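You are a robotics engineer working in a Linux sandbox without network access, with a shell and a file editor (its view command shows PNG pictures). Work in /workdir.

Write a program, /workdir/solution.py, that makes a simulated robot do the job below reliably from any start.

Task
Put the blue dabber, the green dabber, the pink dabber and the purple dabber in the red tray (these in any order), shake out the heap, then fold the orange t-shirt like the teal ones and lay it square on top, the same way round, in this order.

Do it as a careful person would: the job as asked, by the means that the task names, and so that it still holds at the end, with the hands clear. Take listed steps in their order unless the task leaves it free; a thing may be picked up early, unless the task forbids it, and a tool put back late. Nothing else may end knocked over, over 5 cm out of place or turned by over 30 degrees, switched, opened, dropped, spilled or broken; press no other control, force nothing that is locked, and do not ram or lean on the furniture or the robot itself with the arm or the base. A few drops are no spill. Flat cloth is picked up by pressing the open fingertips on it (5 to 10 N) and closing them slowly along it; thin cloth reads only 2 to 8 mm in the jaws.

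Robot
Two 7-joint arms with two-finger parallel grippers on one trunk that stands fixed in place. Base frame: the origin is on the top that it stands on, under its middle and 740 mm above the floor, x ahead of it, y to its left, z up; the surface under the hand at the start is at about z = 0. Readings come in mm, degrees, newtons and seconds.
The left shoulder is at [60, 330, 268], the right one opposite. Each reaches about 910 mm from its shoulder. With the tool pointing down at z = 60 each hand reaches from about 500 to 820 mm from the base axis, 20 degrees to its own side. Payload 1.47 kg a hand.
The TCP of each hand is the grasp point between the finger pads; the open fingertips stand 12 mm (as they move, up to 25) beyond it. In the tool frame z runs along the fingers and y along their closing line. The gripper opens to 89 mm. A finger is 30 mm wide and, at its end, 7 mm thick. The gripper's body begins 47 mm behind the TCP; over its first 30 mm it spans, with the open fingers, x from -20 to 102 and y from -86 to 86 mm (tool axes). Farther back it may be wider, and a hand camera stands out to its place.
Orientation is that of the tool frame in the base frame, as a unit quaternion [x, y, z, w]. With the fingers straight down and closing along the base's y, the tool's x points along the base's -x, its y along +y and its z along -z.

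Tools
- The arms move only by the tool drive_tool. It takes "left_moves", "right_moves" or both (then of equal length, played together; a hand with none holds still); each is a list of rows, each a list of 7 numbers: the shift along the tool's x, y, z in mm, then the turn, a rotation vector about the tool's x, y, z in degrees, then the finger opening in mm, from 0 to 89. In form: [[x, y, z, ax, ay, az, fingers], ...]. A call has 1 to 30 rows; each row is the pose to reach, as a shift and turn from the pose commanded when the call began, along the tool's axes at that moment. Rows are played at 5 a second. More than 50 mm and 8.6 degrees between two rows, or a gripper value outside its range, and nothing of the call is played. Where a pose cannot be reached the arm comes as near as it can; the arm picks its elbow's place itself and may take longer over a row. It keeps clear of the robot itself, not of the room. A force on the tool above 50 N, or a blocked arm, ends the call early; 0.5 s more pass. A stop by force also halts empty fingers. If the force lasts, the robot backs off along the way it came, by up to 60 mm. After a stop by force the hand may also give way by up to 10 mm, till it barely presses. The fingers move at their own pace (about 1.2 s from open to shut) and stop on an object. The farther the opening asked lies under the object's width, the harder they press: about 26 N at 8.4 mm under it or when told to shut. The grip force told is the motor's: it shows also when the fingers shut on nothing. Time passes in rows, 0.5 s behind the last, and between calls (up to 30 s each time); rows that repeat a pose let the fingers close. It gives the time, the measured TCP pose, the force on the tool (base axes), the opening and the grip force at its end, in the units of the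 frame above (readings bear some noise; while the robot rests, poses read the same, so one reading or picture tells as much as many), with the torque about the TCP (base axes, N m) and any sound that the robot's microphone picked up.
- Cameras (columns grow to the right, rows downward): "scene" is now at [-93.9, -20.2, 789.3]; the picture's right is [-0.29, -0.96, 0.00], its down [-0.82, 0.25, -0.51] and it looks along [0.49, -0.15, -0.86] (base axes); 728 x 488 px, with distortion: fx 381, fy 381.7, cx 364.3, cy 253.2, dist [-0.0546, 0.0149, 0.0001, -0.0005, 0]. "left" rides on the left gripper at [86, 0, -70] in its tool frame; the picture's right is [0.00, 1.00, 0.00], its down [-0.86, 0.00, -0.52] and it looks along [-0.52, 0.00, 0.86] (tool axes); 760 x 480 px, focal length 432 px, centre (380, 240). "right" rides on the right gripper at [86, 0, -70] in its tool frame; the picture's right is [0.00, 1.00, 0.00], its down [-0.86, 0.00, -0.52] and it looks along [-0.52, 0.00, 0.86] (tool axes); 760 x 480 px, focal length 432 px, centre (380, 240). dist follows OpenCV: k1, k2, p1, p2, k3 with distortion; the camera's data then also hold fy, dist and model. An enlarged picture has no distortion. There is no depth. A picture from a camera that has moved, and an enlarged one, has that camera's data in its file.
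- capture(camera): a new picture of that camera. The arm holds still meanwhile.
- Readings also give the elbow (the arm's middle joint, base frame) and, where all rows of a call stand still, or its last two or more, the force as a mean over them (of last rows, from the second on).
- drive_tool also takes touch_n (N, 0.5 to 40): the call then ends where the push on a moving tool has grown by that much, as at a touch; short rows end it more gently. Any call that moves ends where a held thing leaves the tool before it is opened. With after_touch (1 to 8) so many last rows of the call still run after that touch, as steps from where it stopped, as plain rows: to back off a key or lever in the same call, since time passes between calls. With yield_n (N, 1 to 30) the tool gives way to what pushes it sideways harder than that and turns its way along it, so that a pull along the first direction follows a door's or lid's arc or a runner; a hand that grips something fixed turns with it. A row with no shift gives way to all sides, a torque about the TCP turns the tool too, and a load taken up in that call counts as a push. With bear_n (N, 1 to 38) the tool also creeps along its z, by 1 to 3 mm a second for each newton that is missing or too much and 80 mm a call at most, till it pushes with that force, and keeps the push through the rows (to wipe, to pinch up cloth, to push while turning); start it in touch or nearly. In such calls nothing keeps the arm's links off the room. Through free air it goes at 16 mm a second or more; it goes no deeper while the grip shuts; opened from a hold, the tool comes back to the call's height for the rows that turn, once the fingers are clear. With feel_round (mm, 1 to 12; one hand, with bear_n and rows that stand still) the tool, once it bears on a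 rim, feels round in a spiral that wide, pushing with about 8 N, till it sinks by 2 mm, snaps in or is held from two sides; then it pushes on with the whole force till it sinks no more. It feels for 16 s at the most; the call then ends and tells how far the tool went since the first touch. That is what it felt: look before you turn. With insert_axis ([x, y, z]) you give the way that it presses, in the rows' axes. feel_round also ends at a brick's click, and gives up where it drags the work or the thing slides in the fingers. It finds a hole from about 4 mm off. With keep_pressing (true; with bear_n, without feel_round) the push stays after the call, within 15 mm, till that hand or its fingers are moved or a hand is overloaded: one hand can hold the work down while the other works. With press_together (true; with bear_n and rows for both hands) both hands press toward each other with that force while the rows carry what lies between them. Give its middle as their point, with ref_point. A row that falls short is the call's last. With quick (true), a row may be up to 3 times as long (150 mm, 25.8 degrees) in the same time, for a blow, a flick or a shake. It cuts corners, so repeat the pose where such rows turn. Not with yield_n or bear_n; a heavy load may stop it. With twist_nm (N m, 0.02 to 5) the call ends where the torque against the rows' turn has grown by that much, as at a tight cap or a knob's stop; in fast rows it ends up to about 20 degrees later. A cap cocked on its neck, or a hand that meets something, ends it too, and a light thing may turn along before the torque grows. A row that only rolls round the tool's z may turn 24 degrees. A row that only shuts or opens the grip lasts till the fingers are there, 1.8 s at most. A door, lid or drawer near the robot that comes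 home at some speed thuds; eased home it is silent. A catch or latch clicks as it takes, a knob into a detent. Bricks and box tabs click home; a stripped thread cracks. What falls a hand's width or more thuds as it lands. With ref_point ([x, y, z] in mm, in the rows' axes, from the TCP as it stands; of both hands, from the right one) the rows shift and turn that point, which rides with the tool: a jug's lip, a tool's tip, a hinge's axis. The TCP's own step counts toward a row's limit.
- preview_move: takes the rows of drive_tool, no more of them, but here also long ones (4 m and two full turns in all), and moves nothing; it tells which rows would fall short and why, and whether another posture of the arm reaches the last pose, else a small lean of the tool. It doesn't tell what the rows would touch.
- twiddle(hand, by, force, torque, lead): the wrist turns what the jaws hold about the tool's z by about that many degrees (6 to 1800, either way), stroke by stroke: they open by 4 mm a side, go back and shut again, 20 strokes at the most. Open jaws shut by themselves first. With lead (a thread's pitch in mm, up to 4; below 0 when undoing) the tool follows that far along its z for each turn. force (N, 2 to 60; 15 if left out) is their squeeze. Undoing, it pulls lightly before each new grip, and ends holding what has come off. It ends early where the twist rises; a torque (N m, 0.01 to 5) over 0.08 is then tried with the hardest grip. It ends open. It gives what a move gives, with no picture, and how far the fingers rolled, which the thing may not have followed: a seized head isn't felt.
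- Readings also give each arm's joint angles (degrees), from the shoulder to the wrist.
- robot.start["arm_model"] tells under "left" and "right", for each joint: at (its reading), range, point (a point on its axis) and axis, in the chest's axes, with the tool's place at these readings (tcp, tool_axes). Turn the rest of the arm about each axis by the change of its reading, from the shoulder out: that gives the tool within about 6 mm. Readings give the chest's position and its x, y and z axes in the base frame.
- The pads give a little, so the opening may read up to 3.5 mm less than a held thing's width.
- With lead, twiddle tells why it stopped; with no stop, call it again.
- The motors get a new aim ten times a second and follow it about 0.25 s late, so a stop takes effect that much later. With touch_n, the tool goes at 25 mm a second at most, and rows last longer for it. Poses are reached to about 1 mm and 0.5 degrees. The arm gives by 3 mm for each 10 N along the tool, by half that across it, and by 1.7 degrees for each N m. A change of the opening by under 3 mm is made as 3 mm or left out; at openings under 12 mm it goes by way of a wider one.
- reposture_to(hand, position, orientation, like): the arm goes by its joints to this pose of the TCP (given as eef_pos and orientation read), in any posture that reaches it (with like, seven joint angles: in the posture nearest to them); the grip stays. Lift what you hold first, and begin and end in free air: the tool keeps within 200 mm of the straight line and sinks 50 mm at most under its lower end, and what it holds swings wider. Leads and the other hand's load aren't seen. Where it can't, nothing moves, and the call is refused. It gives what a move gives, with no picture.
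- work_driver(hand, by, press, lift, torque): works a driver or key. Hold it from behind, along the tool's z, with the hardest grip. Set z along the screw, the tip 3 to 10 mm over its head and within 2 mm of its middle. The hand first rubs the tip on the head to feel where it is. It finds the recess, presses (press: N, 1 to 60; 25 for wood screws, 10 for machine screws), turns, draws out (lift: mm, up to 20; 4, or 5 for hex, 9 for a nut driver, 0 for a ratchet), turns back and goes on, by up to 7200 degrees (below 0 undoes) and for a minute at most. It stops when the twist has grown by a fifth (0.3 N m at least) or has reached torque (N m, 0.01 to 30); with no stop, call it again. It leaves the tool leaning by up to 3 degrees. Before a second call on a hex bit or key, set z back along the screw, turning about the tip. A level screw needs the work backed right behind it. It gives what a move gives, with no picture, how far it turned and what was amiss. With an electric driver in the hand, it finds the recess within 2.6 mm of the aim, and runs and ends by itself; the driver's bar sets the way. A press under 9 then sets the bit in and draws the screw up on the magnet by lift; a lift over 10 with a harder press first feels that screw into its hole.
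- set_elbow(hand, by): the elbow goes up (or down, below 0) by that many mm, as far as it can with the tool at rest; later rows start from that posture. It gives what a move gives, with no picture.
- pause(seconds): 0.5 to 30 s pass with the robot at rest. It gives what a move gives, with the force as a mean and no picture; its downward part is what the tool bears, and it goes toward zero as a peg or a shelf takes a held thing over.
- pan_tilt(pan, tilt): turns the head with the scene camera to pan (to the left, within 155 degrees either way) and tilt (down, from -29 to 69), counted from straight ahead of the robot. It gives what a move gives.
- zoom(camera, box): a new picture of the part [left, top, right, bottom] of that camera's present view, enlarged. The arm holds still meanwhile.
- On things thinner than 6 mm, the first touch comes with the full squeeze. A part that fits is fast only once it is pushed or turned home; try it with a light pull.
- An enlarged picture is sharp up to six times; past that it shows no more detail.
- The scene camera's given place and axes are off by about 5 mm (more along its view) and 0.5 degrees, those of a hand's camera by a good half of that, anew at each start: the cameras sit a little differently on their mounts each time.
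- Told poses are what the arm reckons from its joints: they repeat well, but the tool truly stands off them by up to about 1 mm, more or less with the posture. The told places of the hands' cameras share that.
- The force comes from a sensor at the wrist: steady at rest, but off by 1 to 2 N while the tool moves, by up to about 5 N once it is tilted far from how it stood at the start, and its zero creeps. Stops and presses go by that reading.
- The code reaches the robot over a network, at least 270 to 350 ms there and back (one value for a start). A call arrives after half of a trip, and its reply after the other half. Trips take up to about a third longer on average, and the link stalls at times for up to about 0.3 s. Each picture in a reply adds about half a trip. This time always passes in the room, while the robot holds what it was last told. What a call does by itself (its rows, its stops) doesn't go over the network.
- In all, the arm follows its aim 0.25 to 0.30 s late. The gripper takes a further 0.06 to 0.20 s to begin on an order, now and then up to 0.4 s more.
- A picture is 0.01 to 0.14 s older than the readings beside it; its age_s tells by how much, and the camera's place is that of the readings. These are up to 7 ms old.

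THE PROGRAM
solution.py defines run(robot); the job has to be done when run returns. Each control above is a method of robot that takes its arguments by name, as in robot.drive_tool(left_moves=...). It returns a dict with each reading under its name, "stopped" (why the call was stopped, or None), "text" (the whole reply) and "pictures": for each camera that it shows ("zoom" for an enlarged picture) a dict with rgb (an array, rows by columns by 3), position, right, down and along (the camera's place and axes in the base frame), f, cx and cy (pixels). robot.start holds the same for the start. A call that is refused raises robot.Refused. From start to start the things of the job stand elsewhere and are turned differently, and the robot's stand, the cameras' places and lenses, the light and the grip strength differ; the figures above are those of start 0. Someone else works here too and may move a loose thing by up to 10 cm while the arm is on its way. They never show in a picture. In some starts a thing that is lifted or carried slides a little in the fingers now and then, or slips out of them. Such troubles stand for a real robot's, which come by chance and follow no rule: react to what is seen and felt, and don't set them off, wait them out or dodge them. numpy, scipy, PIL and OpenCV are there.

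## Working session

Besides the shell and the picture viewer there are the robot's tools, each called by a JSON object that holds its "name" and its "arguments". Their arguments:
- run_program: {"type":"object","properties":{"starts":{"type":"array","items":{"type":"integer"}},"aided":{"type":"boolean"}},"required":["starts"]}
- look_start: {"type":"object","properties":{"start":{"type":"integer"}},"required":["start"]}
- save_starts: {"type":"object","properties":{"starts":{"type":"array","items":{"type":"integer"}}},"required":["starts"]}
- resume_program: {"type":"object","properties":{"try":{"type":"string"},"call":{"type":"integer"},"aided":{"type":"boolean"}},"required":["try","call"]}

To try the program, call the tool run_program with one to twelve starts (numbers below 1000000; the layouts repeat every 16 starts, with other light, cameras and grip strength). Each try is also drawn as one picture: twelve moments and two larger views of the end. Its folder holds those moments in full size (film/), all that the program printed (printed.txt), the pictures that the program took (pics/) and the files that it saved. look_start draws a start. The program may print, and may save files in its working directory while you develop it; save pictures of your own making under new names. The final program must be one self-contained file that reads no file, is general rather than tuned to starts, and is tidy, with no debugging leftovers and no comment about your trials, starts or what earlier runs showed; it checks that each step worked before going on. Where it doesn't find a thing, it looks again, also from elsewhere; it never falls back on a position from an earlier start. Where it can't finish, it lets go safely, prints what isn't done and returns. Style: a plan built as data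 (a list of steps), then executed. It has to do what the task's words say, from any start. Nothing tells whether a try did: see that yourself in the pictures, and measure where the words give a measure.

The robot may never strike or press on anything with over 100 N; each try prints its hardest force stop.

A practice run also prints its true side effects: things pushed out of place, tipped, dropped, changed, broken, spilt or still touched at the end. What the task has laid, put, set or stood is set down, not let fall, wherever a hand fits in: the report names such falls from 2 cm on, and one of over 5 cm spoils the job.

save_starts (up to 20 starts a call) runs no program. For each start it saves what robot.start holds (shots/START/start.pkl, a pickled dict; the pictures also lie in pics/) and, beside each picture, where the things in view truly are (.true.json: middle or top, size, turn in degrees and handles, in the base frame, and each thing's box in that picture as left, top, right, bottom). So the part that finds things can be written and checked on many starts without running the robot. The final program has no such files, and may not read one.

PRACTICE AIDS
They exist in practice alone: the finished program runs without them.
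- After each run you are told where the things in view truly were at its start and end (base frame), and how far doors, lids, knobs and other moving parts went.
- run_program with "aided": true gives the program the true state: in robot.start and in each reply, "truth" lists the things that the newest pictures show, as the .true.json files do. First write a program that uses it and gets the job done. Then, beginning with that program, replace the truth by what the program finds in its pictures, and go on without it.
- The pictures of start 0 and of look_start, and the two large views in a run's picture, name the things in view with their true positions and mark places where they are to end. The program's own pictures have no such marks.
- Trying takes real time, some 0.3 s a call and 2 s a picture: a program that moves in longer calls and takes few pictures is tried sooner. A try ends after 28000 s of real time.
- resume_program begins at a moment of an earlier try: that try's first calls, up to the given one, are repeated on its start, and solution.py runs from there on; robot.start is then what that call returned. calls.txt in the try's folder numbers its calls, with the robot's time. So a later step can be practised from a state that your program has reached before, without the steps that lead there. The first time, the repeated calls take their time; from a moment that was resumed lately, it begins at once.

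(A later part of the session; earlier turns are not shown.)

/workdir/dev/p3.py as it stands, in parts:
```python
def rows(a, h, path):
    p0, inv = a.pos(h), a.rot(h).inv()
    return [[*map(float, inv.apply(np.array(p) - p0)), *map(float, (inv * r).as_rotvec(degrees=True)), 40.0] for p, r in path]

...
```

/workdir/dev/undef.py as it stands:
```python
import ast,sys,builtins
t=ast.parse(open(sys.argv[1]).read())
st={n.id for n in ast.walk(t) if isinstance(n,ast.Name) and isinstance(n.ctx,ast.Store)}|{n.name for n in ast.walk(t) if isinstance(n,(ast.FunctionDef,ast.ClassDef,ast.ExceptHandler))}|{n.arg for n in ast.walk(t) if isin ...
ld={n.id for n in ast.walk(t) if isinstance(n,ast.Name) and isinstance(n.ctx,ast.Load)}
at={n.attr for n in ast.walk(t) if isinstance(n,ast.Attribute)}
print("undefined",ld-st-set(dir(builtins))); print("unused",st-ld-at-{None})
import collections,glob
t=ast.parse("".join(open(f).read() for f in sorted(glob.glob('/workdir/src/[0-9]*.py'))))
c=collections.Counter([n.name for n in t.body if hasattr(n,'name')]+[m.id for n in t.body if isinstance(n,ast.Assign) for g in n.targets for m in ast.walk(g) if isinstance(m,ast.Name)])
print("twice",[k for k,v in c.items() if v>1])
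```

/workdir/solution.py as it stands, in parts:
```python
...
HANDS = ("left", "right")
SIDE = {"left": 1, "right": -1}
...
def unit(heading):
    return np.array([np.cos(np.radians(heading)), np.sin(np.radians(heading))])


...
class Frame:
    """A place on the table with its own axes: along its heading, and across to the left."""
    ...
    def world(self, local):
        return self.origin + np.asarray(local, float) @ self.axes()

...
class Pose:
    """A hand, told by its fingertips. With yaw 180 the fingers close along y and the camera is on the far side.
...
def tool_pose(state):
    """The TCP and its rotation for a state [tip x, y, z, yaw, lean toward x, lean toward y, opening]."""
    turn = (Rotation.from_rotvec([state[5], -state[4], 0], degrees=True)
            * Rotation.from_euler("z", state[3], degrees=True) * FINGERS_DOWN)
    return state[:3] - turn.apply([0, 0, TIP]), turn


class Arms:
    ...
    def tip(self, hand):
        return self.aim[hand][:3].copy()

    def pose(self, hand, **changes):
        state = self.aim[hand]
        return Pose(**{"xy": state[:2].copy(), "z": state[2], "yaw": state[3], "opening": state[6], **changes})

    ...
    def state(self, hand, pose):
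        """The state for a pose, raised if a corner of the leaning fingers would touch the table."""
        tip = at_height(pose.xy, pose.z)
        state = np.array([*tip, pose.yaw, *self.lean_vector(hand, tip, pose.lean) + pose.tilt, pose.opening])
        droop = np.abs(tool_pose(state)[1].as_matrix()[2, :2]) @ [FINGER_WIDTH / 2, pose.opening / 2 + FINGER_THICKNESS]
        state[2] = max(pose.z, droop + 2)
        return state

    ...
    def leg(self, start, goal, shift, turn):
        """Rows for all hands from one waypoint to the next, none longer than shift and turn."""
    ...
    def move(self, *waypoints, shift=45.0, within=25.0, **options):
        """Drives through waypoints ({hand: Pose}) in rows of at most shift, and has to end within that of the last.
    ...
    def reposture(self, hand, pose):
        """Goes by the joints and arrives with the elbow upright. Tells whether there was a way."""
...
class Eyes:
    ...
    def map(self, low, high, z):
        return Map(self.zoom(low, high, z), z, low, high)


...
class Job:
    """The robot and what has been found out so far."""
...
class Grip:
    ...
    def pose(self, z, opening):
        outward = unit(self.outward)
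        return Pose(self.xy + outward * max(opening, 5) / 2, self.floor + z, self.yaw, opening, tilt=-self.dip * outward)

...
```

{"name": "run_program", "arguments": {"starts": [5002,15003,25005,35007,45011,55015,65014,75022,85000,95009,105012,115017]}}

```text
start 5002: the program ran to its end; ended at 387 s after 206 calls; force stops 0; side effects: none; picture: runs/039_start5002/film.png
truly, at the start (base frame, mm): dabber middle [517.0, -429.0, 31.0], turned -93.0 degrees; red tray top [241.0, -314.0, 4.0], turned 89.0 degrees; dabber middle [521.0, -349.0, 31.0], turned -93.0 degrees; dabber middle [445.0, -425.0, 31.0], turned -93.0 degrees; dabber middle [449.0, -345.0, 31.0], turned -93.0 degrees; orange t-shirt middle [355.0, -37.0, 33.0], its own corners (two of the hem, then the upper outer ends) [[281.0, -35.0, 2.0], [345.0, -30.0, 2.0], [396.0, -134.0, 1.0], [298.0, 41.0, 1.0]], the middle of its top edge [444.0, -54.0, 2.0], 20% lying open; white palette middle [483.0, -387.0, 5.0], turned 87.0 degrees; red tray middle [241.0, -314.0, 15.0], turned 89.0 degrees; grey shirt tray middle [122.0, -603.0, 43.0], turned 90.0 degrees; folded teal t-shirt middle [406.0, 333.0, 31.0], turned 97.0 degrees; folded teal t-shirt middle [395.0, 323.0, 10.0], turned 95.0 degrees
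truly, at the end (base frame, mm): dabber middle [207.0, -348.0, 31.0], turned -88.0 degrees; red tray top [241.0, -314.0, 4.0], turned 89.0 degrees; dabber middle [209.0, -276.0, 31.0], turned -72.0 degrees; dabber middle [268.0, -349.0, 31.0], turned -85.0 degrees; dabber middle [269.0, -277.0, 31.0], turned -76.0 degrees; orange t-shirt middle [411.0, 336.0, 54.0], its own corners (two of the hem, then the upper outer ends) [[313.0, 273.0, 56.0], [297.0, 361.0, 49.0], [386.0, 320.0, 51.0], [387.0, 389.0, 55.0]], the middle of its top edge [296.0, 328.0, 46.0], 27% lying open; folded teal t-shirt middle [406.0, 333.0, 31.0], turned 97.0 degrees; folded teal t-shirt middle [395.0, 323.0, 10.0], turned 95.0 degrees; white palette middle [483.0, -387.0, 5.0], turned 87.0 degrees; red tray middle [241.0, -314.0, 15.0], turned 89.0 degrees
Done.

start 15003: the program ran to its end; ended at 377 s after 206 calls; force stops 0; side effects: none; picture: runs/039_start15003/film.png
truly, at the start (base frame, mm): dabber middle [501.0, -314.0, 31.0], turned 85.0 degrees; red tray top [321.0, -301.0, 4.0], turned 94.0 degrees; dabber middle [494.0, -394.0, 31.0], turned 85.0 degrees; dabber middle [572.0, -320.0, 31.0], turned 85.0 degrees; dabber middle [565.0, -400.0, 31.0], turned 85.0 degrees; orange t-shirt middle [395.0, -3.0, 33.0], its own corners (two of the hem, then the upper outer ends) [[469.0, -5.0, 2.0], [405.0, -10.0, 2.0], [354.0, 94.0, 1.0], [452.0, -81.0, 1.0]], the middle of its top edge [306.0, 14.0, 2.0], 20% lying open; grey shirt tray middle [222.0, -553.0, 43.0], turned 90.0 degrees; white palette middle [533.0, -357.0, 5.0], turned -95.0 degrees; red tray middle [321.0, -301.0, 15.0], turned 94.0 degrees
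truly, at the end (base frame, mm): dabber middle [292.0, -337.0, 31.0], turned 81.0 degrees; red tray top [321.0, -301.0, 4.0], turned 94.0 degrees; dabber middle [288.0, -265.0, 31.0], turned 109.0 degrees; dabber middle [353.0, -334.0, 31.0], turned 83.0 degrees; dabber middle [347.0, -259.0, 31.0], turned 106.0 degrees; orange t-shirt middle [486.0, 367.0, 54.0], its own corners (two of the hem, then the upper outer ends) [[386.0, 332.0, 51.0], [399.0, 409.0, 52.0], [435.0, 347.0, 59.0], [464.0, 421.0, 50.0]], the middle of its top edge [370.0, 375.0, 34.0], 28% lying open; folded teal t-shirt middle [490.0, 364.0, 31.0], turned 84.0 degrees; folded teal t-shirt middle [480.0, 367.0, 10.0], turned 81.0 degrees; white palette middle [533.0, -357.0, 5.0], turned -95.0 degrees; red tray middle [321.0, -301.0, 15.0], turned 94.0 degrees; grey shirt tray middle [222.0, -553.0, 43.0], turned 90.0 degrees
Done.

start 25005: the program ran to its end; ended at 371 s after 200 calls; force stops 0; side effects: none; picture: runs/039_start25005/film.png
truly, at the start (base frame, mm): dabber middle [470.0, -263.0, 31.0], turned 94.0 degrees; red tray top [253.0, -316.0, 4.0], turned 107.0 degrees; dabber middle [475.0, -343.0, 31.0], turned 94.0 degrees; dabber middle [542.0, -259.0, 31.0], turned 94.0 degrees; dabber middle [547.0, -338.0, 31.0], turned 94.0 degrees; orange t-shirt middle [355.0, 13.0, 33.0], its own corners (two of the hem, then the upper outer ends) [[281.0, 15.0, 2.0], [345.0, 20.0, 2.0], [396.0, -84.0, 1.0], [298.0, 91.0, 1.0]], the middle of its top edge [444.0, -4.0, 2.0], 20% lying open; white palette middle [508.0, -301.0, 5.0], turned -86.0 degrees; red tray middle [253.0, -316.0, 15.0], turned 107.0 degrees; grey shirt tray middle [158.0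, -559.0, 43.0], turned 89.0 degrees
truly, at the end (base frame, mm): dabber middle [213.0, -290.0, 31.0], turned 99.0 degrees; red tray top [253.0, -316.0, 4.0], turned 107.0 degrees; dabber middle [235.0, -360.0, 31.0], turned 86.0 degrees; dabber middle [271.0, -272.0, 31.0], turned 101.0 degrees; dabber middle [293.0, -342.0, 31.0], turned 92.0 degrees; orange t-shirt middle [477.0, 309.0, 54.0], its own corners (two of the hem, then the upper outer ends) [[375.0, 240.0, 48.0], [377.0, 341.0, 55.0], [451.0, 281.0, 50.0], [440.0, 352.0, 59.0]], the middle of its top edge [365.0, 300.0, 44.0], 27% lying open; folded teal t-shirt middle [466.0, 313.0, 31.0], turned 91.0 degrees; folded teal t-shirt middle [456.0, 308.0, 10.0], turned 89.0 degrees; white palette middle [508.0, -301.0, 5.0], turned -86.0 degrees; red tray middle [253.0, -316.0, 15.0], turned 107.0 degrees; grey shirt tray middle [158.0, -559.0, 43.0], turned 89.0 degrees
Done.

start 35007: the program ran to its end; ended at 824 s after 437 calls; force stops 0; side effects: none; picture: runs/039_start35007/film.png
truly, at the start (base frame, mm): dabber middle [592.0, -397.0, 31.0], turned -91.0 degrees; red tray top [329.0, -324.0, 4.0], turned 81.0 degrees; dabber middle [594.0, -317.0, 31.0], turned -91.0 degrees; dabber middle [520.0, -395.0, 31.0], turned -91.0 degrees; dabber middle [522.0, -315.0, 31.0], turned -91.0 degrees; orange t-shirt middle [405.0, -37.0, 33.0], its own corners (two of the hem, then the upper outer ends) [[331.0, -35.0, 2.0], [395.0, -30.0, 2.0], [446.0, -134.0, 1.0], [348.0, 41.0, 1.0]], the middle of its top edge [494.0, -54.0, 2.0], 20% lying open; red tray middle [329.0, -324.0, 15.0], turned 81.0 degrees; white palette middle [557.0, -356.0, 5.0], turned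 89.0 degrees; grey shirt tray middle [202.0, -613.0, 43.0], turned 88.0 degrees; folded teal t-shirt middle [439.0, 258.0, 31.0], turned 75.0 degrees; folded teal t-shirt middle [430.0, 258.0, 10.0], turned 72.0 degrees
truly, at the end (base frame, mm): dabber middle [294.0, -355.0, 31.0], turned -90.0 degrees; red tray top [329.0, -324.0, 4.0], turned 81.0 degrees; dabber middle [307.0, -282.0, 31.0], turned -82.0 degrees; dabber middle [355.0, -365.0, 31.0], turned -90.0 degrees; dabber middle [367.0, -293.0, 31.0], turned -86.0 degrees; orange t-shirt middle [458.0, 261.0, 56.0], its own corners (two of the hem, then the upper outer ends) [[338.0, 225.0, 50.0], [379.0, 332.0, 49.0], [458.0, 309.0, 63.0], [424.0, 288.0, 56.0]], the middle of its top edge [358.0, 298.0, 48.0], 27% lying open; folded teal t-shirt middle [440.0, 258.0, 31.0], turned 75.0 degrees; red tray middle [329.0, -324.0, 15.0], turned 81.0 degrees; folded teal t-shirt middle [430.0, 258.0, 10.0], turned 72.0 degrees; white palette middle [557.0, -356.0, 5.0], turned 89.0 degrees; grey shirt tray middle [202.0, -613.0, 43.0], turned 88.0 degrees
shake out the heap and lay the shirt flat: a hand fell short of its pose
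Done.

start 45011: the program ran to its end; ended at 379 s after 197 calls; force stops 0; side effects: none; picture: runs/039_start45011/film.png
truly, at the start (base frame, mm): dabber middle [572.0, -489.0, 31.0], turned -117.0 degrees; red tray top [303.0, -338.0, 4.0], turned 107.0 degrees; dabber middle [608.0, -417.0, 31.0], turned -117.0 degrees; dabber middle [508.0, -457.0, 31.0], turned -117.0 degrees; dabber middle [544.0, -385.0, 31.0], turned -117.0 degrees; orange t-shirt middle [405.0, -37.0, 33.0], its own corners (two of the hem, then the upper outer ends) [[331.0, -35.0, 2.0], [395.0, -30.0, 2.0], [446.0, -134.0, 1.0], [348.0, 41.0, 1.0]], the middle of its top edge [494.0, -54.0, 2.0], 20% lying open; red tray middle [303.0, -338.0, 15.0], turned 107.0 degrees; grey shirt tray middle [220.0, -600.0, 43.0], turned 88.0 degrees; white palette middle [558.0, -437.0, 5.0], turned 63.0 degrees
truly, at the end (base frame, mm): dabber middle [267.0, -307.0, 31.0], turned -94.0 degrees; red tray top [303.0, -338.0, 4.0], turned 107.0 degrees; dabber middle [287.0, -376.0, 31.0], turned -119.0 degrees; dabber middle [323.0, -289.0, 31.0], turned -93.0 degrees; dabber middle [346.0, -359.0, 31.0], turned -116.0 degrees; orange t-shirt middle [480.0, 351.0, 55.0], its own corners (two of the hem, then the upper outer ends) [[377.0, 338.0, 46.0], [406.0, 431.0, 48.0], [439.0, 327.0, 62.0], [463.0, 412.0, 55.0]], the middle of its top edge [370.0, 403.0, 43.0], 27% lying open; folded teal t-shirt middle [475.0, 351.0, 31.0], turned 69.0 degrees; folded teal t-shirt middle [466.0, 348.0, 10.0], turned 66.0 degrees; red tray middle [303.0, -338.0, 15.0], turned 107.0 degrees; white palette middle [558.0, -437.0, 5.0], turned 63.0 degrees; grey shirt tray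 middle [220.0, -600.0, 43.0], turned 88.0 degrees
Done.

start 55015: the program ran to its end; ended at 373 s after 203 calls; force stops 0; side effects: none; picture: runs/039_start55015/film.png
truly, at the start (base frame, mm): dabber middle [543.0, -319.0, 31.0], turned -74.0 degrees; red tray top [259.0, -260.0, 4.0], turned 62.0 degrees; dabber middle [521.0, -242.0, 31.0], turned -74.0 degrees; dabber middle [474.0, -339.0, 31.0], turned -74.0 degrees; dabber middle [452.0, -262.0, 31.0], turned -74.0 degrees; orange t-shirt middle [355.0, 13.0, 33.0], its own corners (two of the hem, then the upper outer ends) [[281.0, 15.0, 2.0], [345.0, 20.0, 2.0], [396.0, -84.0, 1.0], [298.0, 91.0, 1.0]], the middle of its top edge [444.0, -4.0, 2.0], 20% lying open; white palette middle [497.0, -290.0, 5.0], turned 106.0 degrees; folded teal t-shirt middle [381.0, 295.0, 31.0], turned 89.0 degrees; folded teal t-shirt middle [371.0, 294.0, 10.0], turned 86.0 degrees; red tray middle [259.0, -260.0, 15.0], turned 62.0 degrees
truly, at the end (base frame, mm): dabber middle [218.0, -275.0, 31.0], turned -56.0 degrees; red tray top [259.0, -260.0, 4.0], turned 62.0 degrees; dabber middle [273.0, -304.0, 31.0], turned -78.0 degrees; dabber middle [253.0, -209.0, 31.0], turned -41.0 degrees; dabber middle [306.0, -239.0, 31.0], turned -64.0 degrees; orange t-shirt middle [391.0, 292.0, 55.0], its own corners (two of the hem, then the upper outer ends) [[285.0, 256.0, 48.0], [288.0, 349.0, 48.0], [355.0, 346.0, 54.0], [338.0, 294.0, 54.0]], the middle of its top edge [282.0, 287.0, 45.0], 27% lying open; folded teal t-shirt middle [381.0, 295.0, 31.0], turned 89.0 degrees; folded teal t-shirt middle [371.0, 294.0, 10.0], turned 86.0 degrees; white palette middle [497.0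, -290.0, 5.0], turned 106.0 degrees; red tray middle [259.0, -260.0, 15.0], turned 62.0 degrees; grey shirt tray middle [127.0, -553.0, 43.0], turned 89.0 degrees
Done.

start 65014: the program ran to its end; ended at 358 s after 190 calls; force stops 0; side effects: none; picture: runs/039_start65014/film.png
truly, at the start (base frame, mm): dabber middle [543.0, -245.0, 31.0], turned 59.0 degrees; red tray top [314.0, -367.0, 4.0], turned 97.0 degrees; dabber middle [503.0, -314.0, 31.0], turned 59.0 degrees; dabber middle [605.0, -282.0, 31.0], turned 59.0 degrees; dabber middle [565.0, -351.0, 31.0], turned 59.0 degrees; orange t-shirt middle [395.0, -53.0, 33.0], its own corners (two of the hem, then the upper outer ends) [[469.0, -55.0, 2.0], [405.0, -60.0, 2.0], [354.0, 44.0, 1.0], [452.0, -131.0, 1.0]], the middle of its top edge [306.0, -36.0, 2.0], 20% lying open; red tray middle [314.0, -367.0, 15.0], turned 97.0 degrees; white palette middle [554.0, -298.0, 5.0], turned -121.0 degrees; grey shirt tray middle [206.0, -610.0, 43.0], turned 89.0 degrees
truly, at the end (base frame, mm): dabber middle [279.0, -336.0, 31.0], turned 48.0 degrees; red tray top [314.0, -367.0, 4.0], turned 97.0 degrees; dabber middle [287.0, -408.0, 31.0], turned 38.0 degrees; dabber middle [338.0, -330.0, 31.0], turned 55.0 degrees; dabber middle [346.0, -400.0, 31.0], turned 48.0 degrees; orange t-shirt middle [460.0, 338.0, 55.0], its own corners (two of the hem, then the upper outer ends) [[399.0, 246.0, 51.0], [341.0, 345.0, 46.0], [433.0, 306.0, 54.0], [407.0, 343.0, 51.0]], the middle of its top edge [362.0, 285.0, 47.0], 28% lying open; folded teal t-shirt middle [449.0, 339.0, 31.0], turned 116.0 degrees; folded teal t-shirt middle [441.0, 334.0, 10.0], turned 113.0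 degrees; red tray middle [314.0, -367.0, 15.0], turned 97.0 degrees; white palette middle [554.0, -298.0, 5.0], turned -121.0 degrees; grey shirt tray middle [206.0, -610.0, 43.0], turned 89.0 degrees
Done.

start 75022: the program ran to its end; ended at 389 s after 196 calls; force stops 0; side effects: none; picture: runs/039_start75022/film.png
truly, at the start (base frame, mm): dabber middle [542.0, -356.0, 31.0], turned 69.0 degrees; red tray top [299.0, -248.0, 4.0], turned 88.0 degrees; dabber middle [513.0, -431.0, 31.0], turned 69.0 degrees; dabber middle [609.0, -382.0, 31.0], turned 69.0 degrees; dabber middle [581.0, -457.0, 31.0], turned 69.0 degrees; orange t-shirt middle [395.0, -3.0, 33.0], its own corners (two of the hem, then the upper outer ends) [[469.0, -5.0, 2.0], [405.0, -10.0, 2.0], [354.0, 94.0, 1.0], [452.0, -81.0, 1.0]], the middle of its top edge [306.0, 14.0, 2.0], 20% lying open; white palette middle [561.0, -406.0, 5.0], turned -111.0 degrees; grey shirt tray middle [189.0, -550.0, 43.0], turned 90.0 degrees; red tray middle [299.0, -248.0, 15.0], turned 88.0 degrees; folded teal t-shirt middle [442.0, 321.0, 31.0], turned 91.0 degrees; folded teal t-shirt middle [432.0, 318.0, 10.0], turned 88.0 degrees
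truly, at the end (base frame, mm): dabber middle [275.0, -285.0, 31.0], turned 85.0 degrees; red tray top [299.0, -248.0, 4.0], turned 88.0 degrees; dabber middle [270.0, -211.0, 31.0], turned 112.0 degrees; dabber middle [324.0, -285.0, 31.0], turned 85.0 degrees; dabber middle [328.0, -214.0, 31.0], turned 106.0 degrees; orange t-shirt middle [448.0, 319.0, 54.0], its own corners (two of the hem, then the upper outer ends) [[345.0, 275.0, 52.0], [348.0, 360.0, 51.0], [412.0, 297.0, 52.0], [411.0, 366.0, 51.0]], the middle of its top edge [334.0, 316.0, 44.0], 27% lying open; folded teal t-shirt middle [442.0, 321.0, 31.0], turned 91.0 degrees; folded teal t-shirt middle [432.0, 318.0, 10.0], turned 88.0 degrees; white palette middle [561.0, -406.0, 5.0], turned -111.0 degrees; red tray middle [299.0, -248.0, 15.0], turned 88.0 degrees; grey shirt tray middle [189.0, -550.0, 43.0], turned 90.0 degrees
Done.

start 85000: the program ran to its end; ended at 687 s after 342 calls; force stops 0; side effects: none; picture: runs/039_start85000/film.png
truly, at the start (base frame, mm): dabber middle [543.0, -341.0, 31.0], turned -80.0 degrees; red tray top [240.0, -292.0, 4.0], turned 118.0 degrees; dabber middle [529.0, -263.0, 31.0], turned -80.0 degrees; dabber middle [472.0, -354.0, 31.0], turned -80.0 degrees; dabber middle [458.0, -275.0, 31.0], turned -80.0 degrees; orange t-shirt middle [345.0, -3.0, 33.0], its own corners (two of the hem, then the upper outer ends) [[419.0, -5.0, 2.0], [355.0, -10.0, 2.0], [304.0, 94.0, 1.0], [402.0, -81.0, 1.0]], the middle of its top edge [256.0, 14.0, 2.0], 20% lying open; grey shirt tray middle [159.0, -560.0, 43.0], turned 92.0 degrees; white palette middle [500.0, -308.0, 5.0], turned 100.0 degrees; red tray middle [240.0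, -292.0, 15.0], turned 118.0 degrees
truly, at the end (base frame, mm): dabber middle [199.0, -269.0, 31.0], turned -55.0 degrees; red tray top [240.0, -292.0, 4.0], turned 118.0 degrees; dabber middle [233.0, -334.0, 31.0], turned -90.0 degrees; dabber middle [252.0, -239.0, 31.0], turned -52.0 degrees; dabber middle [287.0, -304.0, 31.0], turned -82.0 degrees; orange t-shirt middle [445.0, 323.0, 55.0], its own corners (two of the hem, then the upper outer ends) [[317.0, 271.0, 50.0], [357.0, 380.0, 46.0], [393.0, 313.0, 57.0], [436.0, 379.0, 56.0]], the middle of its top edge [333.0, 350.0, 43.0], 28% lying open; folded teal t-shirt middle [436.0, 324.0, 31.0], turned 74.0 degrees; folded teal t-shirt middle [426.0, 323.0, 10.0], turned 72.0 degrees; white palette middle [503.0, -307.0, 5.0], turned 98.0 degrees; red tray middle [240.0, -292.0, 15.0], turned 118.0 degrees; grey shirt tray middle [159.0, -560.0, 43.0], turned 92.0 degrees
see that it lies square on the pile: the shirt is not folded neatly
Done.

start 95009: the program ran to its end; ended at 356 s after 194 calls; force stops 0; side effects: none; picture: runs/039_start95009/film.png
truly, at the start (base frame, mm): dabber middle [399.0, -312.0, 31.0], turned 99.0 degrees; red tray top [269.0, -328.0, 4.0], turned 93.0 degrees; dabber middle [412.0, -391.0, 31.0], turned 99.0 degrees; dabber middle [470.0, -301.0, 31.0], turned 99.0 degrees; dabber middle [483.0, -380.0, 31.0], turned 99.0 degrees; orange t-shirt middle [295.0, -3.0, 33.0], its own corners (two of the hem, then the upper outer ends) [[369.0, -5.0, 2.0], [305.0, -10.0, 2.0], [254.0, 94.0, 1.0], [352.0, -81.0, 1.0]], the middle of its top edge [206.0, 14.0, 2.0], 20% lying open; white palette middle [441.0, -346.0, 5.0], turned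 -81.0 degrees; red tray middle [269.0, -328.0, 15.0], turned 93.0 degrees; grey shirt tray middle [95.0, -562.0, 43.0], turned 88.0 degrees
truly, at the end (base frame, mm): dabber middle [239.0, -292.0, 31.0], turned 108.0 degrees; red tray top [269.0, -328.0, 4.0], turned 93.0 degrees; dabber middle [242.0, -366.0, 31.0], turned 98.0 degrees; dabber middle [297.0, -290.0, 31.0], turned 105.0 degrees; dabber middle [302.0, -361.0, 31.0], turned 99.0 degrees; orange t-shirt middle [344.0, 340.0, 55.0], its own corners (two of the hem, then the upper outer ends) [[242.0, 326.0, 49.0], [257.0, 405.0, 52.0], [289.0, 347.0, 61.0], [318.0, 346.0, 46.0]], the middle of its top edge [230.0, 353.0, 44.0], 27% lying open; folded teal t-shirt middle [332.0, 339.0, 31.0], turned 80.0 degrees; white palette middle [441.0, -346.0, 5.0], turned -81.0 degrees; folded teal t-shirt middle [322.0, 342.0, 10.0], turned 78.0 degrees; red tray middle [269.0, -328.0, 15.0], turned 93.0 degrees
Done.

start 105012: the program ran to its end; ended at 350 s after 190 calls; force stops 0; side effects: none; picture: runs/039_start105012/film.png
truly, at the start (base frame, mm): dabber middle [547.0, -382.0, 31.0], turned -95.0 degrees; red tray top [313.0, -269.0, 4.0], turned 80.0 degrees; dabber middle [554.0, -302.0, 31.0], turned -95.0 degrees; dabber middle [475.0, -375.0, 31.0], turned -95.0 degrees; dabber middle [483.0, -296.0, 31.0], turned -95.0 degrees; orange t-shirt middle [345.0, -3.0, 33.0], its own corners (two of the hem, then the upper outer ends) [[419.0, -5.0, 2.0], [355.0, -10.0, 2.0], [304.0, 94.0, 1.0], [402.0, -81.0, 1.0]], the middle of its top edge [256.0, 14.0, 2.0], 20% lying open; red tray middle [313.0, -269.0, 15.0], turned 80.0 degrees; grey shirt tray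 middle [118.0, -557.0, 43.0], turned 87.0 degrees; white palette middle [515.0, -339.0, 5.0], turned 85.0 degrees
truly, at the end (base frame, mm): dabber middle [277.0, -296.0, 31.0], turned -81.0 degrees; red tray top [313.0, -269.0, 4.0], turned 80.0 degrees; dabber middle [290.0, -225.0, 31.0], turned -75.0 degrees; dabber middle [336.0, -308.0, 31.0], turned -85.0 degrees; dabber middle [350.0, -236.0, 31.0], turned -83.0 degrees; orange t-shirt middle [375.0, 350.0, 57.0], its own corners (two of the hem, then the upper outer ends) [[261.0, 344.0, 43.0], [315.0, 444.0, 43.0], [349.0, 377.0, 65.0], [338.0, 373.0, 66.0]], the middle of its top edge [273.0, 402.0, 43.0], 28% lying open; folded teal t-shirt middle [369.0, 358.0, 31.0], turned 62.0 degrees; folded teal t-shirt middle [361.0, 354.0, 10.0], turned 59.0 degrees; white palette middle [515.0, -339.0, 5.0], turned 85.0 degrees; red tray middle [313.0, -269.0, 15.0], turned 80.0 degrees
Done.

start 115017: the program ran to its end; ended at 361 s after 195 calls; force stops 0; side effects: none; picture: runs/039_start115017/film.png
truly, at the start (base frame, mm): dabber middle [550.0, -425.0, 31.0], turned -91.0 degrees; red tray top [312.0, -340.0, 4.0], turned 85.0 degrees; dabber middle [551.0, -345.0, 31.0], turned -91.0 degrees; dabber middle [478.0, -424.0, 31.0], turned -91.0 degrees; dabber middle [479.0, -344.0, 31.0], turned -91.0 degrees; orange t-shirt middle [355.0, -37.0, 33.0], its own corners (two of the hem, then the upper outer ends) [[281.0, -35.0, 2.0], [345.0, -30.0, 2.0], [396.0, -134.0, 1.0], [298.0, 41.0, 1.0]], the middle of its top edge [444.0, -54.0, 2.0], 20% lying open; red tray middle [312.0, -340.0, 15.0], turned 85.0 degrees; grey shirt tray middle [135.0, -608.0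, 43.0], turned 88.0 degrees; white palette middle [515.0, -384.0, 5.0], turned 89.0 degrees
truly, at the end (base frame, mm): dabber middle [286.0, -371.0, 31.0], turned -90.0 degrees; red tray top [312.0, -340.0, 4.0], turned 85.0 degrees; dabber middle [293.0, -298.0, 31.0], turned -81.0 degrees; dabber middle [346.0, -376.0, 31.0], turned -88.0 degrees; dabber middle [352.0, -302.0, 31.0], turned -84.0 degrees; orange t-shirt middle [410.0, 302.0, 55.0], its own corners (two of the hem, then the upper outer ends) [[297.0, 301.0, 43.0], [327.0, 372.0, 55.0], [366.0, 331.0, 48.0], [409.0, 351.0, 56.0]], the middle of its top edge [301.0, 331.0, 49.0], 26% lying open; folded teal t-shirt middle [402.0, 303.0, 31.0], turned 69.0 degrees; folded teal t-shirt middle [393.0, 300.0, 10.0], turned 66.0 degrees; white palette middle [515.0, -384.0, 5.0], turned 89.0 degrees; red tray middle [312.0, -340.0, 15.0], turned 85.0 degrees
Done.
```

```bash
cd /workdir; cat dev/piles.txt; printf '10 406 333 97\n11 490 364 84\n13 466 313 91\n15 440 258 75\n' >> dev/piles.txt; python3 dev/judge.py 039
```

```text
10 406 333 97
11 490 364 84
13 466 313 91
15 439 258 75
5002    size [218 185] turn 0.2 edges near/right/far/left [  4   4 -10  -5] out 2 collar 16
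15003   size [220 194] turn -0.5 edges near/right/far/left [ 14   0 -19   9] out 4 collar -4
25005   size [220 195] turn 2.5 edges near/right/far/left [-2 12 -1 -1] out 9 collar 4
35007   size [218 198] turn -3.5 edges near/right/far/left [-7  3  6 13] out 4 collar 20
45011   size [221 190] turn 2.5 edges near/right/far/left [ 3  1 -5  2] out 5 collar 16
55015   size [217 194] turn 1.0 edges near/right/far/left [-2  7 -4  3] out 6 collar -8
65014   size [221 205] turn 1.5 edges near/right/far/left [-3 19  4 -1] out 6 collar 2
75022   size [217 186] turn 1.8 edges near/right/far/left [  5   5 -10  -5] out 4 collar 6
85000   size [222 196] turn 1.5 edges near/right/far/left [ 6  8 -6  4] out 6 collar 4
95009   size [221 194] turn 0.0 edges near/right/far/left [ 1 -1 -2 10] out 10 collar -16
105012  size [217 199] turn 2.8 edges near/right/far/left [ 3 13 -6  0] out 4 collar -4
115017  size [216 180] turn 4.8 edges near/right/far/left [  9   2 -10  -5] out 2 collar 0
```

View /workdir/pics/a.png

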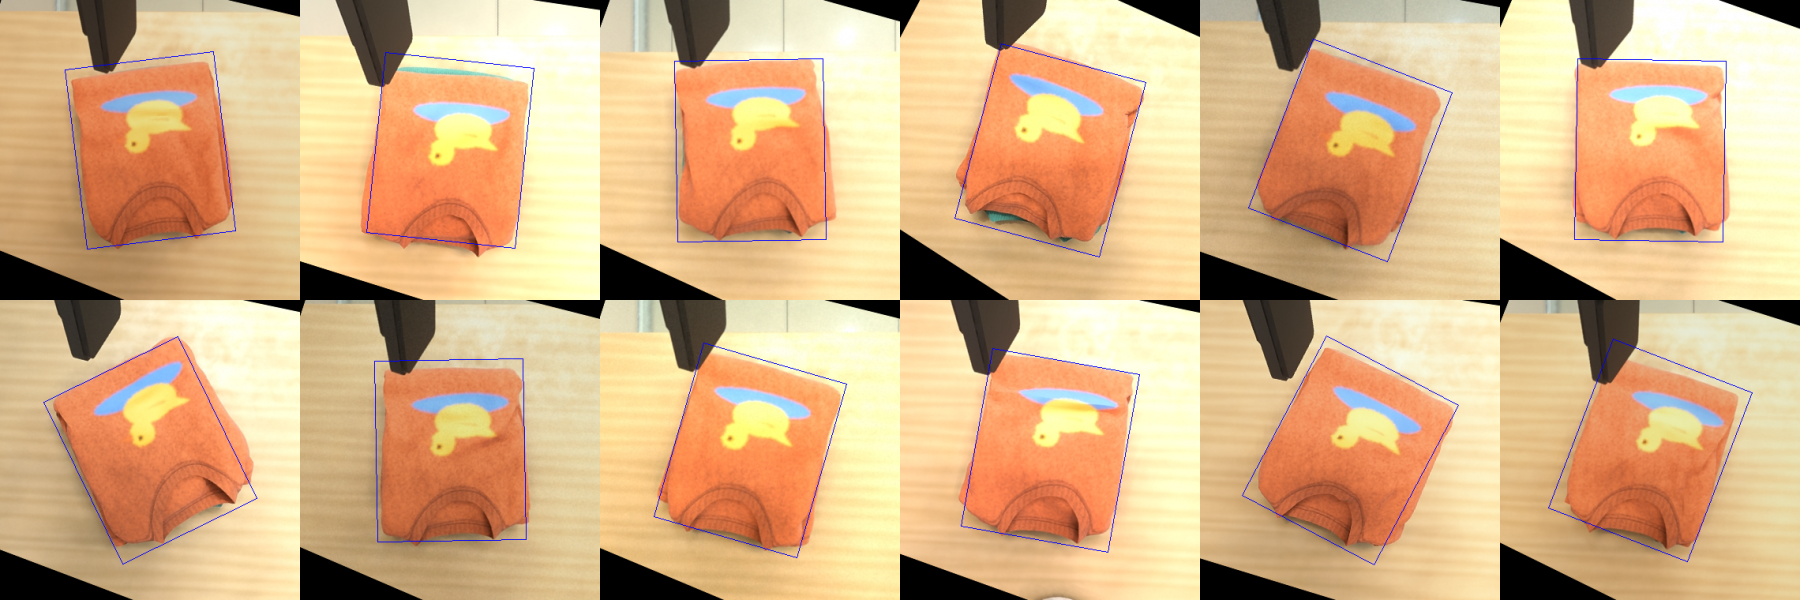

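View /workdir/runs/039_start35007/film.png

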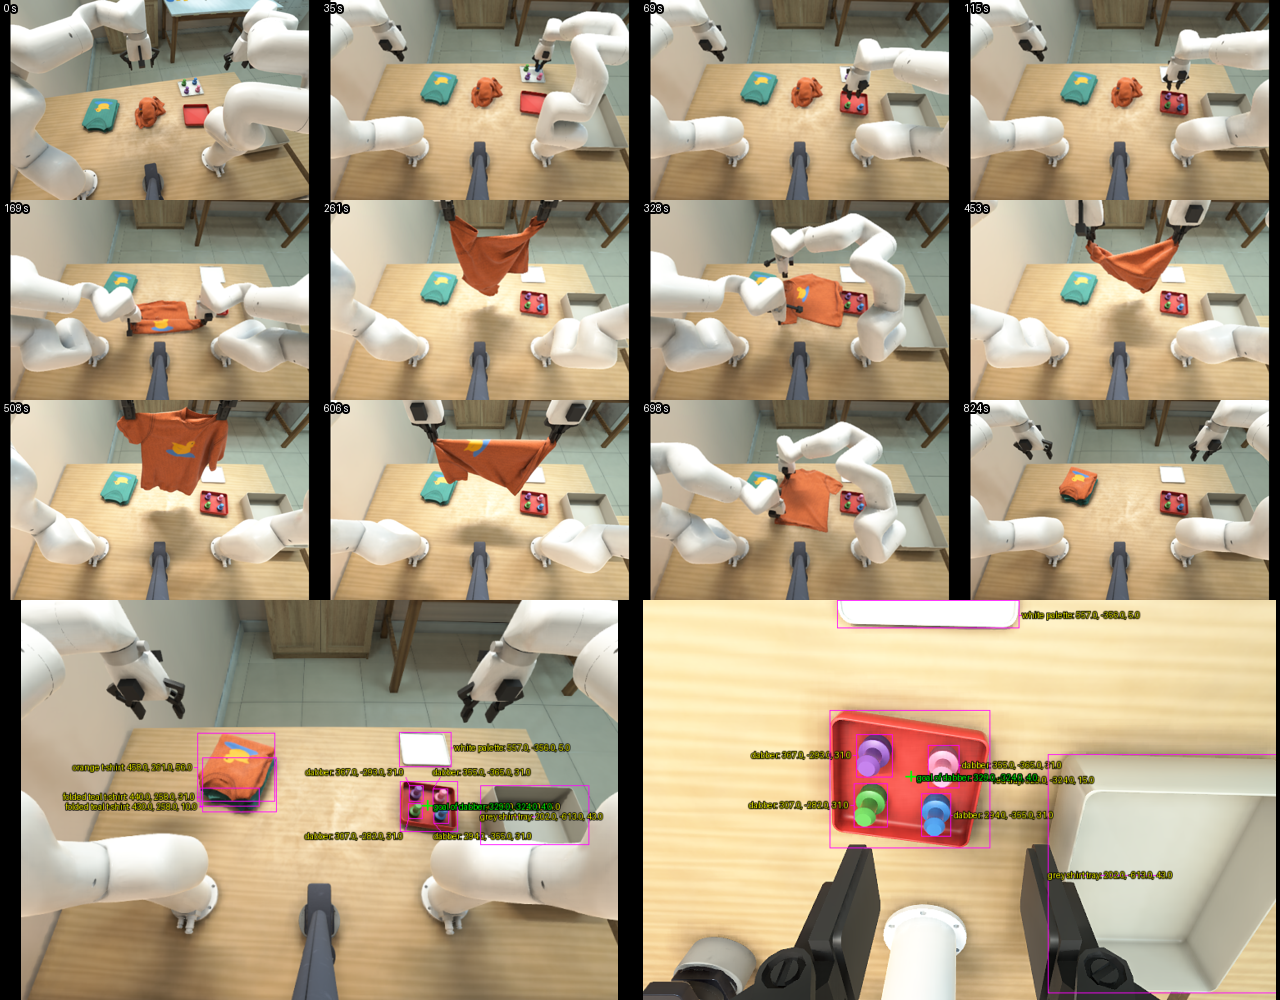

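```bash
cd /workdir; sort -u dev/piles.txt | grep -v "^15 440" > /tmp/p && mv /tmp/p dev/piles.txt; awk 'NR>=78 && NR<=370 {printf "%s%s ", (NR%10==0? "["$1"]":""), substr($4,1,1)}' runs/039_start35007/calls.txt; echo; ls runs/039_start35007/pics | grep png | tr '\n' ' ' | cut -c1-2500
```

```text
z z [80]z z z z z r r z d d [90]d d d d c d r d s d [100]d d d d d r r z z z [110]z z z r r z d d d d [120]d d c d d d d d d r [130]r z z z z z z r r z [140]d d d d d s d s d d [150]c d d d d d d d d r [160]r z z z z z z r r z [170]d d d d d d c d s d [180]s d d d d d d r r z [190]z z z z z r r z d d [200]d d r d d c d d d d [210]d d r r z z z z z z [220]r r z d d d d d d d [230]c d d d s d d d d d [240]r r z z z z z z r r [250]z d d d d d d c d d [260]d d d d r r z z z z [270]z z r r z d d d d d [280]d d c d d d d r r z [290]z z z z z r r z d d [300]d d d d c d d d d d [310]d r r z z z z z z r [320]r z d d d d d s d d [330]c d r s d s s d d d [340]d d r r z z z z z z [350]r r z d d d d d d c [360]d d d d r r z z z z [370]z 
000_left.png 000_right.png 000_scene.png 005_scene.png 006_scene.png 008_zoom.png 009_zoom.png 012_zoom.png 013_zoom.png 015_zoom.png 016_zoom.png 020_scene.png 021_zoom.png 022_zoom.png 024_right.png 032_right.png 040_zoom.png 041_zoom.png 043_right.png 051_right.png 059_zoom.png 060_zoom.png 063_right.png 070_right.png 078_zoom.png 079_zoom.png 082_right.png 089_right.png 097_zoom.png 098_zoom.png 099_zoom.png 100_zoom.png 101_zoom.png 102_zoom.png 103_zoom.png 107_zoom.png 116_scene.png 132_zoom.png 133_zoom.png 134_zoom.png 135_zoom.png 136_zoom.png 137_zoom.png 141_zoom.png 149_scene.png 159_zoom.png 160_zoom.png 161_zoom.png 162_zoom.png 163_zoom.png 164_zoom.png 168_zoom.png 181_scene.png 193_zoom.png 194_zoom.png 195_zoom.png 196_zoom.png 197_zoom.png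 198_zoom.png 202_zoom.png 210_scene.png 224_zoom.png 225_zoom.png 226_zoom.png 227_zoom.png 228_zoom.png 229_zoom.png 232_zoom.png 241_scene.png 250_zoom.png 251_zoom.png 252_zoom.png 254_zoom.png 255_zoom.png 256_zoom.png 259_zoom.png 268_scene.png 281_zoom.png 282_zoom.png 283_zoom.png 284_zoom.png 285_zoom.png 286_zoom.png 289_zoom.png 297_scene.png 306_zoom.png 307_zoom.png 308_zoom.png 309_zoom.png 310_zoom.png 311_zoom.png 315_zoom.png 323_scene.png 330_zoom.png 331_zoom.png 332_zoom.png 333_zoom.png 334_zoom.png 335_zoom.png 339_zoom.png 346_scene.png 355_zoom.png 356_zoom.png 357_zoom.png 358_zoom.png 359_zoom.png 360_zoom.png 364_zoom.png 373_scene.png 387_zoom.png 388_zoom.png 389_zoom.png 390_zoom.png 391_zoom.png 392_zoom.png 396_zoom.png 403_scene.png 410_zoom.png 411_zoom.png 412_zoom.png 413_zoom.png 414_zoom.png 415_zoom.png 416_zoom.png 419_zoom.png 430_zoom.png 433_zoom.png 444_zoom.png 450_zoom.png 460_zoom.png 461_zoom.png 462_zoom.png 463_zoom.png 464_zoom.png 465_zoom.png 468_zoom.png 474_zoom.png 482_left.png 484_zoom.png 485_zoom.png 
```

```bash
cd /workdir; cp solution.py /tmp/solution_039.py; cat build.sh final.sh; sed -n '94,103p' runs/039_start35007/calls.txt
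cp /tmp/solution_039.py solution.py; cat >> solution.py <<'EOF'


def run(robot):
    job = Job(robot); arms = job.arms
    arms.back_wall = 658 - 850; arms.side_wall = 750
    for h in HANDS: arms.aim[h][6] = 0
    def show(tag):
        r = arms.reading
        print(tag, *[f"{h} {np.round(r[h+'_eef_pos'])} e{r[h+'_elbow']} q{np.round(r[h+'_joint angles'])} yaw {arms.aim[h][3]:.0f}" for h in HANDS])
    def prev(tag, dyaw=0, dx=0, tilt=(0, 0), dxr=0, y=-175):
        now = {h: arms.aim[h] for h in HANDS}; rows = {h: [] for h in HANDS}
        for z in (375, 295):
            goal = {h: arms.state(h, Pose([arms.tip(h)[0] + (dx if h == 'left' else dxr), y], z, arms.aim[h][3] + (dyaw if h == 'left' else 0), tilt=tilt if h == 'left' else (0, 0))) for h in HANDS}
            for h, s in arms.leg(now, goal, 45, 8).items(): rows[h] += s
            now = goal
        moves = {}
        for hand, states in rows.items():
            origin, turn = tool_pose(arms.aim[hand])
            moves[hand + "_moves"] = [np.r_[turn.inv().apply(p - origin), (turn.inv() * r).as_rotvec(degrees=True), state[6]].tolist() for state, (p, r) in zip(states, map(tool_pose, states))]
        print(tag, len(rows['left']), robot.preview_move(**moves)['text'][:170].replace('\n', ' '))
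    show('now')
    prev('plain')
    for a in (-40, -20, 20, 40): prev(f'yaw{a}', dyaw=a)
    for a in (-30, 30, 60): prev(f'dx{a}', dx=a)
    for a in (-10, -20): prev(f'tilt{a}', tilt=(0, a))
    prev('dxr-40', dxr=-40)
    arms.reposture('right', arms.pose('right')); show('repost'); prev('plain')
EOF
```

```text
#!/bin/bash
# build.sh dev/tN.py : development build
set -e; cd /workdir; cat src/[0-9]*.py dev/hooks.py "$@" > solution.py; python3 -m py_compile solution.py
#!/bin/bash
# final.sh : the clean build
set -e; cd /workdir; cat src/[0-9]*.py | grep -v '#DEV$' > solution.py; python3 -m py_compile solution.py; python3 dev/undef.py solution.py
94 151.3 s capture
95 153.6 s drive_tool
96 155.1 s reposture_to
97 157.1 s drive_tool
98 158.2 s set_elbow
99 159.7 s drive_tool
100 160.7 s drive_tool
101 167.6 s drive_tool
102 169.0 s drive_tool
103 171.2 s drive_tool
```

{"name": "resume_program", "arguments": {"try": "039_start35007", "call": 99}}

```text
start 35007: the program ran to its end; ended at 165 s after 13 calls; force stops 0; side effects: smock is still touched; picture: runs/040_start35007/film.png
truly, at the start (base frame, mm): dabber middle [592.0, -397.0, 31.0], turned -91.0 degrees; red tray top [329.0, -324.0, 4.0], turned 81.0 degrees; dabber middle [594.0, -317.0, 31.0], turned -91.0 degrees; dabber middle [520.0, -395.0, 31.0], turned -91.0 degrees; dabber middle [522.0, -315.0, 31.0], turned -91.0 degrees; orange t-shirt middle [405.0, -37.0, 33.0], its own corners (two of the hem, then the upper outer ends) [[331.0, -35.0, 2.0], [395.0, -30.0, 2.0], [446.0, -134.0, 1.0], [348.0, 41.0, 1.0]], the middle of its top edge [494.0, -54.0, 2.0], 20% lying open; red tray middle [329.0, -324.0, 15.0], turned 81.0 degrees; white palette middle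 [557.0, -356.0, 5.0], turned 89.0 degrees; grey shirt tray middle [202.0, -613.0, 43.0], turned 88.0 degrees; folded teal t-shirt middle [439.0, 258.0, 31.0], turned 75.0 degrees; folded teal t-shirt middle [430.0, 258.0, 10.0], turned 72.0 degrees
truly, at the end (base frame, mm): dabber middle [294.0, -355.0, 31.0], turned -90.0 degrees; red tray top [329.0, -324.0, 4.0], turned 81.0 degrees; dabber middle [307.0, -282.0, 31.0], turned -82.0 degrees; dabber middle [355.0, -365.0, 31.0], turned -90.0 degrees; dabber middle [367.0, -293.0, 31.0], turned -86.0 degrees; orange t-shirt middle [345.0, -122.0, 316.0], its own corners (two of the hem, then the upper outer ends) [[177.0, -135.0, 162.0], [467.0, -135.0, 115.0], [574.0, -144.0, 409.0], [182.0, -107.0, 408.0]], the middle of its top edge [359.0, -119.0, 284.0], 17% lying open
now left [189. -95. 443.] e[45.0, 319.1, 564.9] q[ 49. -10.  21.  93.   4.  89. -24.] yaw 86 right [ 573. -144.  435.] e[202.0, -279.0, 525.0] q[ 19.  20.   1.  56.  -0. 102. -66.] yaw 266
plain 5 left hand would fall short: row 1, 2, 3 (row 1: the arm would meet the other arm; short by 18.0 mm and 4.0 degrees; another posture of the arm reaches the last pose)
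yaw-40 8 every row is in reach
yaw-20 6 left hand would fall short: row 1, 2, 3, 4 (row 1: the arm would meet the other arm; short by 15.0 mm and 5.0 degrees; another posture of the arm reaches the last pose)
yaw20 6 left hand would fall short: row 1, 2, 3, 4 (row 1: the arm would meet the other arm; short by 15.0 mm and 5.0 degrees; another posture of the arm reaches the last pose)
yaw40 8 left hand would fall short: row 1, 2, 3, 4 (row 1: the arm would meet the other arm; short by 5.0 mm and 3.0 degrees; another posture of the arm reaches the last pose)
dx-30 6 left hand would fall short: row 2 (row 2: the arm would meet the other arm; short by 22.0 mm and 6.0 degrees; another posture of the arm reaches the last pose)
dx30 4 left hand would fall short: row 1, 2 (row 1: the arm would meet the other arm; short by 40.0 mm and 7.0 degrees; another posture of the arm reaches the last pose)
dx60 5 left hand would fall short: row 1, 2, 3 (row 1: the arm would meet the other arm; short by 27.0 mm and 3.0 degrees; another posture of the arm reaches the last pose)
tilt-10 6 every row is in reach
tilt-20 7 every row is in reach
dxr-40 5 left hand would fall short: row 1 (row 1: the arm would meet the other arm; short by 10.0 mm and 3.0 degrees; another posture of the arm reaches the last pose)
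repost left [189. -95. 443.] e[45.0, 319.1, 564.9] q[ 49. -10.  21.  93.   4.  89. -24.] yaw 86 right [ 573. -144.  434.] e[202.1, -279.0, 524.0] q[ 20.  20.   1.  56.  -0. 103. -66.] yaw 266
plain 5 left hand would fall short: row 1, 2, 3 (row 1: the arm would meet the other arm; short by 15.0 mm and 4.0 degrees; another posture of the arm reaches the last pose)
```

```bash
cd /workdir; cp /tmp/solution_039.py solution.py; cat >> solution.py <<'EOF'


def run(robot):
    job = Job(robot); arms = job.arms
    arms.back_wall = 658 - 850; arms.side_wall = 750
    for h in HANDS: arms.aim[h][6] = 0
    def at(o, heading, span, z, lean=None):
        return {h: Pose(np.array(o, float) + SIDE[h] * span / 2 * unit(heading + 90), z, heading + (0 if h == 'left' else 180), lean=lean if h == 'left' else None) for h in HANDS}
    def prev(o, heading, leans):
        now = {h: arms.aim[h] for h in HANDS}; rows = {h: [] for h in HANDS}
        place = Frame(np.array(o, float), heading + 180)
        for (share, z, span), lean in zip(((0, 375, 385), (0, 295, 385), (.3, 212, 385), (.6, 130, 340), (.9, 68, 340), (1, 14, 340)), leans + [None] * 6):
            way = at(place.world([150 * (1 - 2 * share), 0]), heading, span, z, lean)
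            goal = {h: arms.state(h, way[h]) for h in HANDS}
            for h, s in arms.leg(now, goal, 45, 8).items(): rows[h] += s
            now = goal
        moves = {}
        for hand, states in rows.items():
            origin, turn = tool_pose(arms.aim[hand])
            moves[hand + "_moves"] = [np.r_[turn.inv().apply(p - origin), (turn.inv() * r).as_rotvec(degrees=True), state[6]].tolist() for state, (p, r) in zip(states, map(tool_pose, states))][:30]
        t = robot.preview_move(**moves)['text']
        return 'ok' if t.startswith('every') else t[:70].replace('hand would fall short', '').replace('the arm would ', '')
    for o, heading in (((380, -5), 86), ((408, -5), 90), ((408, -50), 82), ((380, -50), 94), ((350, -50), 90), ((350, 0), 86), ((325, -20), 90)):
        arms.move(at(o, heading, 385, 445), within=100)
        print(o, heading, [prev(o, heading, l) for l in ([], [38, 38], [38, 38, 20], [45, 45, 25])])
EOF
```

```text
(no output)
```

{"name": "resume_program", "arguments": {"try": "039_start35007", "call": 98}}

```text
start 35007: the program ran to its end; ended at 178 s after 35 calls; force stops 0; side effects: smock is still touched; picture: runs/041_start35007/film.png
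truly, at the start (base frame, mm): dabber middle [592.0, -397.0, 31.0], turned -91.0 degrees; red tray top [329.0, -324.0, 4.0], turned 81.0 degrees; dabber middle [594.0, -317.0, 31.0], turned -91.0 degrees; dabber middle [520.0, -395.0, 31.0], turned -91.0 degrees; dabber middle [522.0, -315.0, 31.0], turned -91.0 degrees; orange t-shirt middle [405.0, -37.0, 33.0], its own corners (two of the hem, then the upper outer ends) [[331.0, -35.0, 2.0], [395.0, -30.0, 2.0], [446.0, -134.0, 1.0], [348.0, 41.0, 1.0]], the middle of its top edge [494.0, -54.0, 2.0], 20% lying open; red tray middle [329.0, -324.0, 15.0], turned 81.0 degrees; white palette middle [557.0, -356.0, 5.0], turned 89.0 degrees; grey shirt tray middle [202.0, -613.0, 43.0], turned 88.0 degrees; folded teal t-shirt middle [439.0, 258.0, 31.0], turned 75.0 degrees; folded teal t-shirt middle [430.0, 258.0, 10.0], turned 72.0 degrees
truly, at the end (base frame, mm): dabber middle [294.0, -355.0, 31.0], turned -90.0 degrees; red tray top [329.0, -324.0, 4.0], turned 81.0 degrees; dabber middle [307.0, -282.0, 31.0], turned -82.0 degrees; dabber middle [355.0, -365.0, 31.0], turned -90.0 degrees; dabber middle [367.0, -293.0, 31.0], turned -86.0 degrees; orange t-shirt middle [291.0, -24.0, 345.0], its own corners (two of the hem, then the upper outer ends) [[130.0, -57.0, 185.0], [419.0, -22.0, 147.0], [518.0, -19.0, 444.0], [125.0, -28.0, 433.0]], the middle of its top edge [305.0, -16.0, 314.0], 17% lying open
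(380, -5) 86 ['ok', 'ok', 'ok', 'ok']
(408, -5) 90 ['left : row 3, 4, 5 (row 3: meet the', 'ok', 'ok', 'ok']
(408, -50) 82 ['left : row 3, 4, 5 (row 3: meet the', 'ok', 'ok', 'ok']
(380, -50) 94 ['left : row 1, 2, 3, 4, 5, 6 (row 1: the arm would', 'left : row 2, 3, 4, 5, 6, 7 (row 2: the arm would', 'left : row 2, 3, 4, 5, 6, 7 (row 2: the arm would', 'left : row 3, 4, 5, 6, 7 (row 3: me']
(350, -50) 90 ['ok', 'ok', 'ok', 'ok']
(350, 0) 86 ['ok', 'ok', 'ok', 'ok']
(325, -20) 90 ['ok', 'ok', 'ok', 'ok']
```

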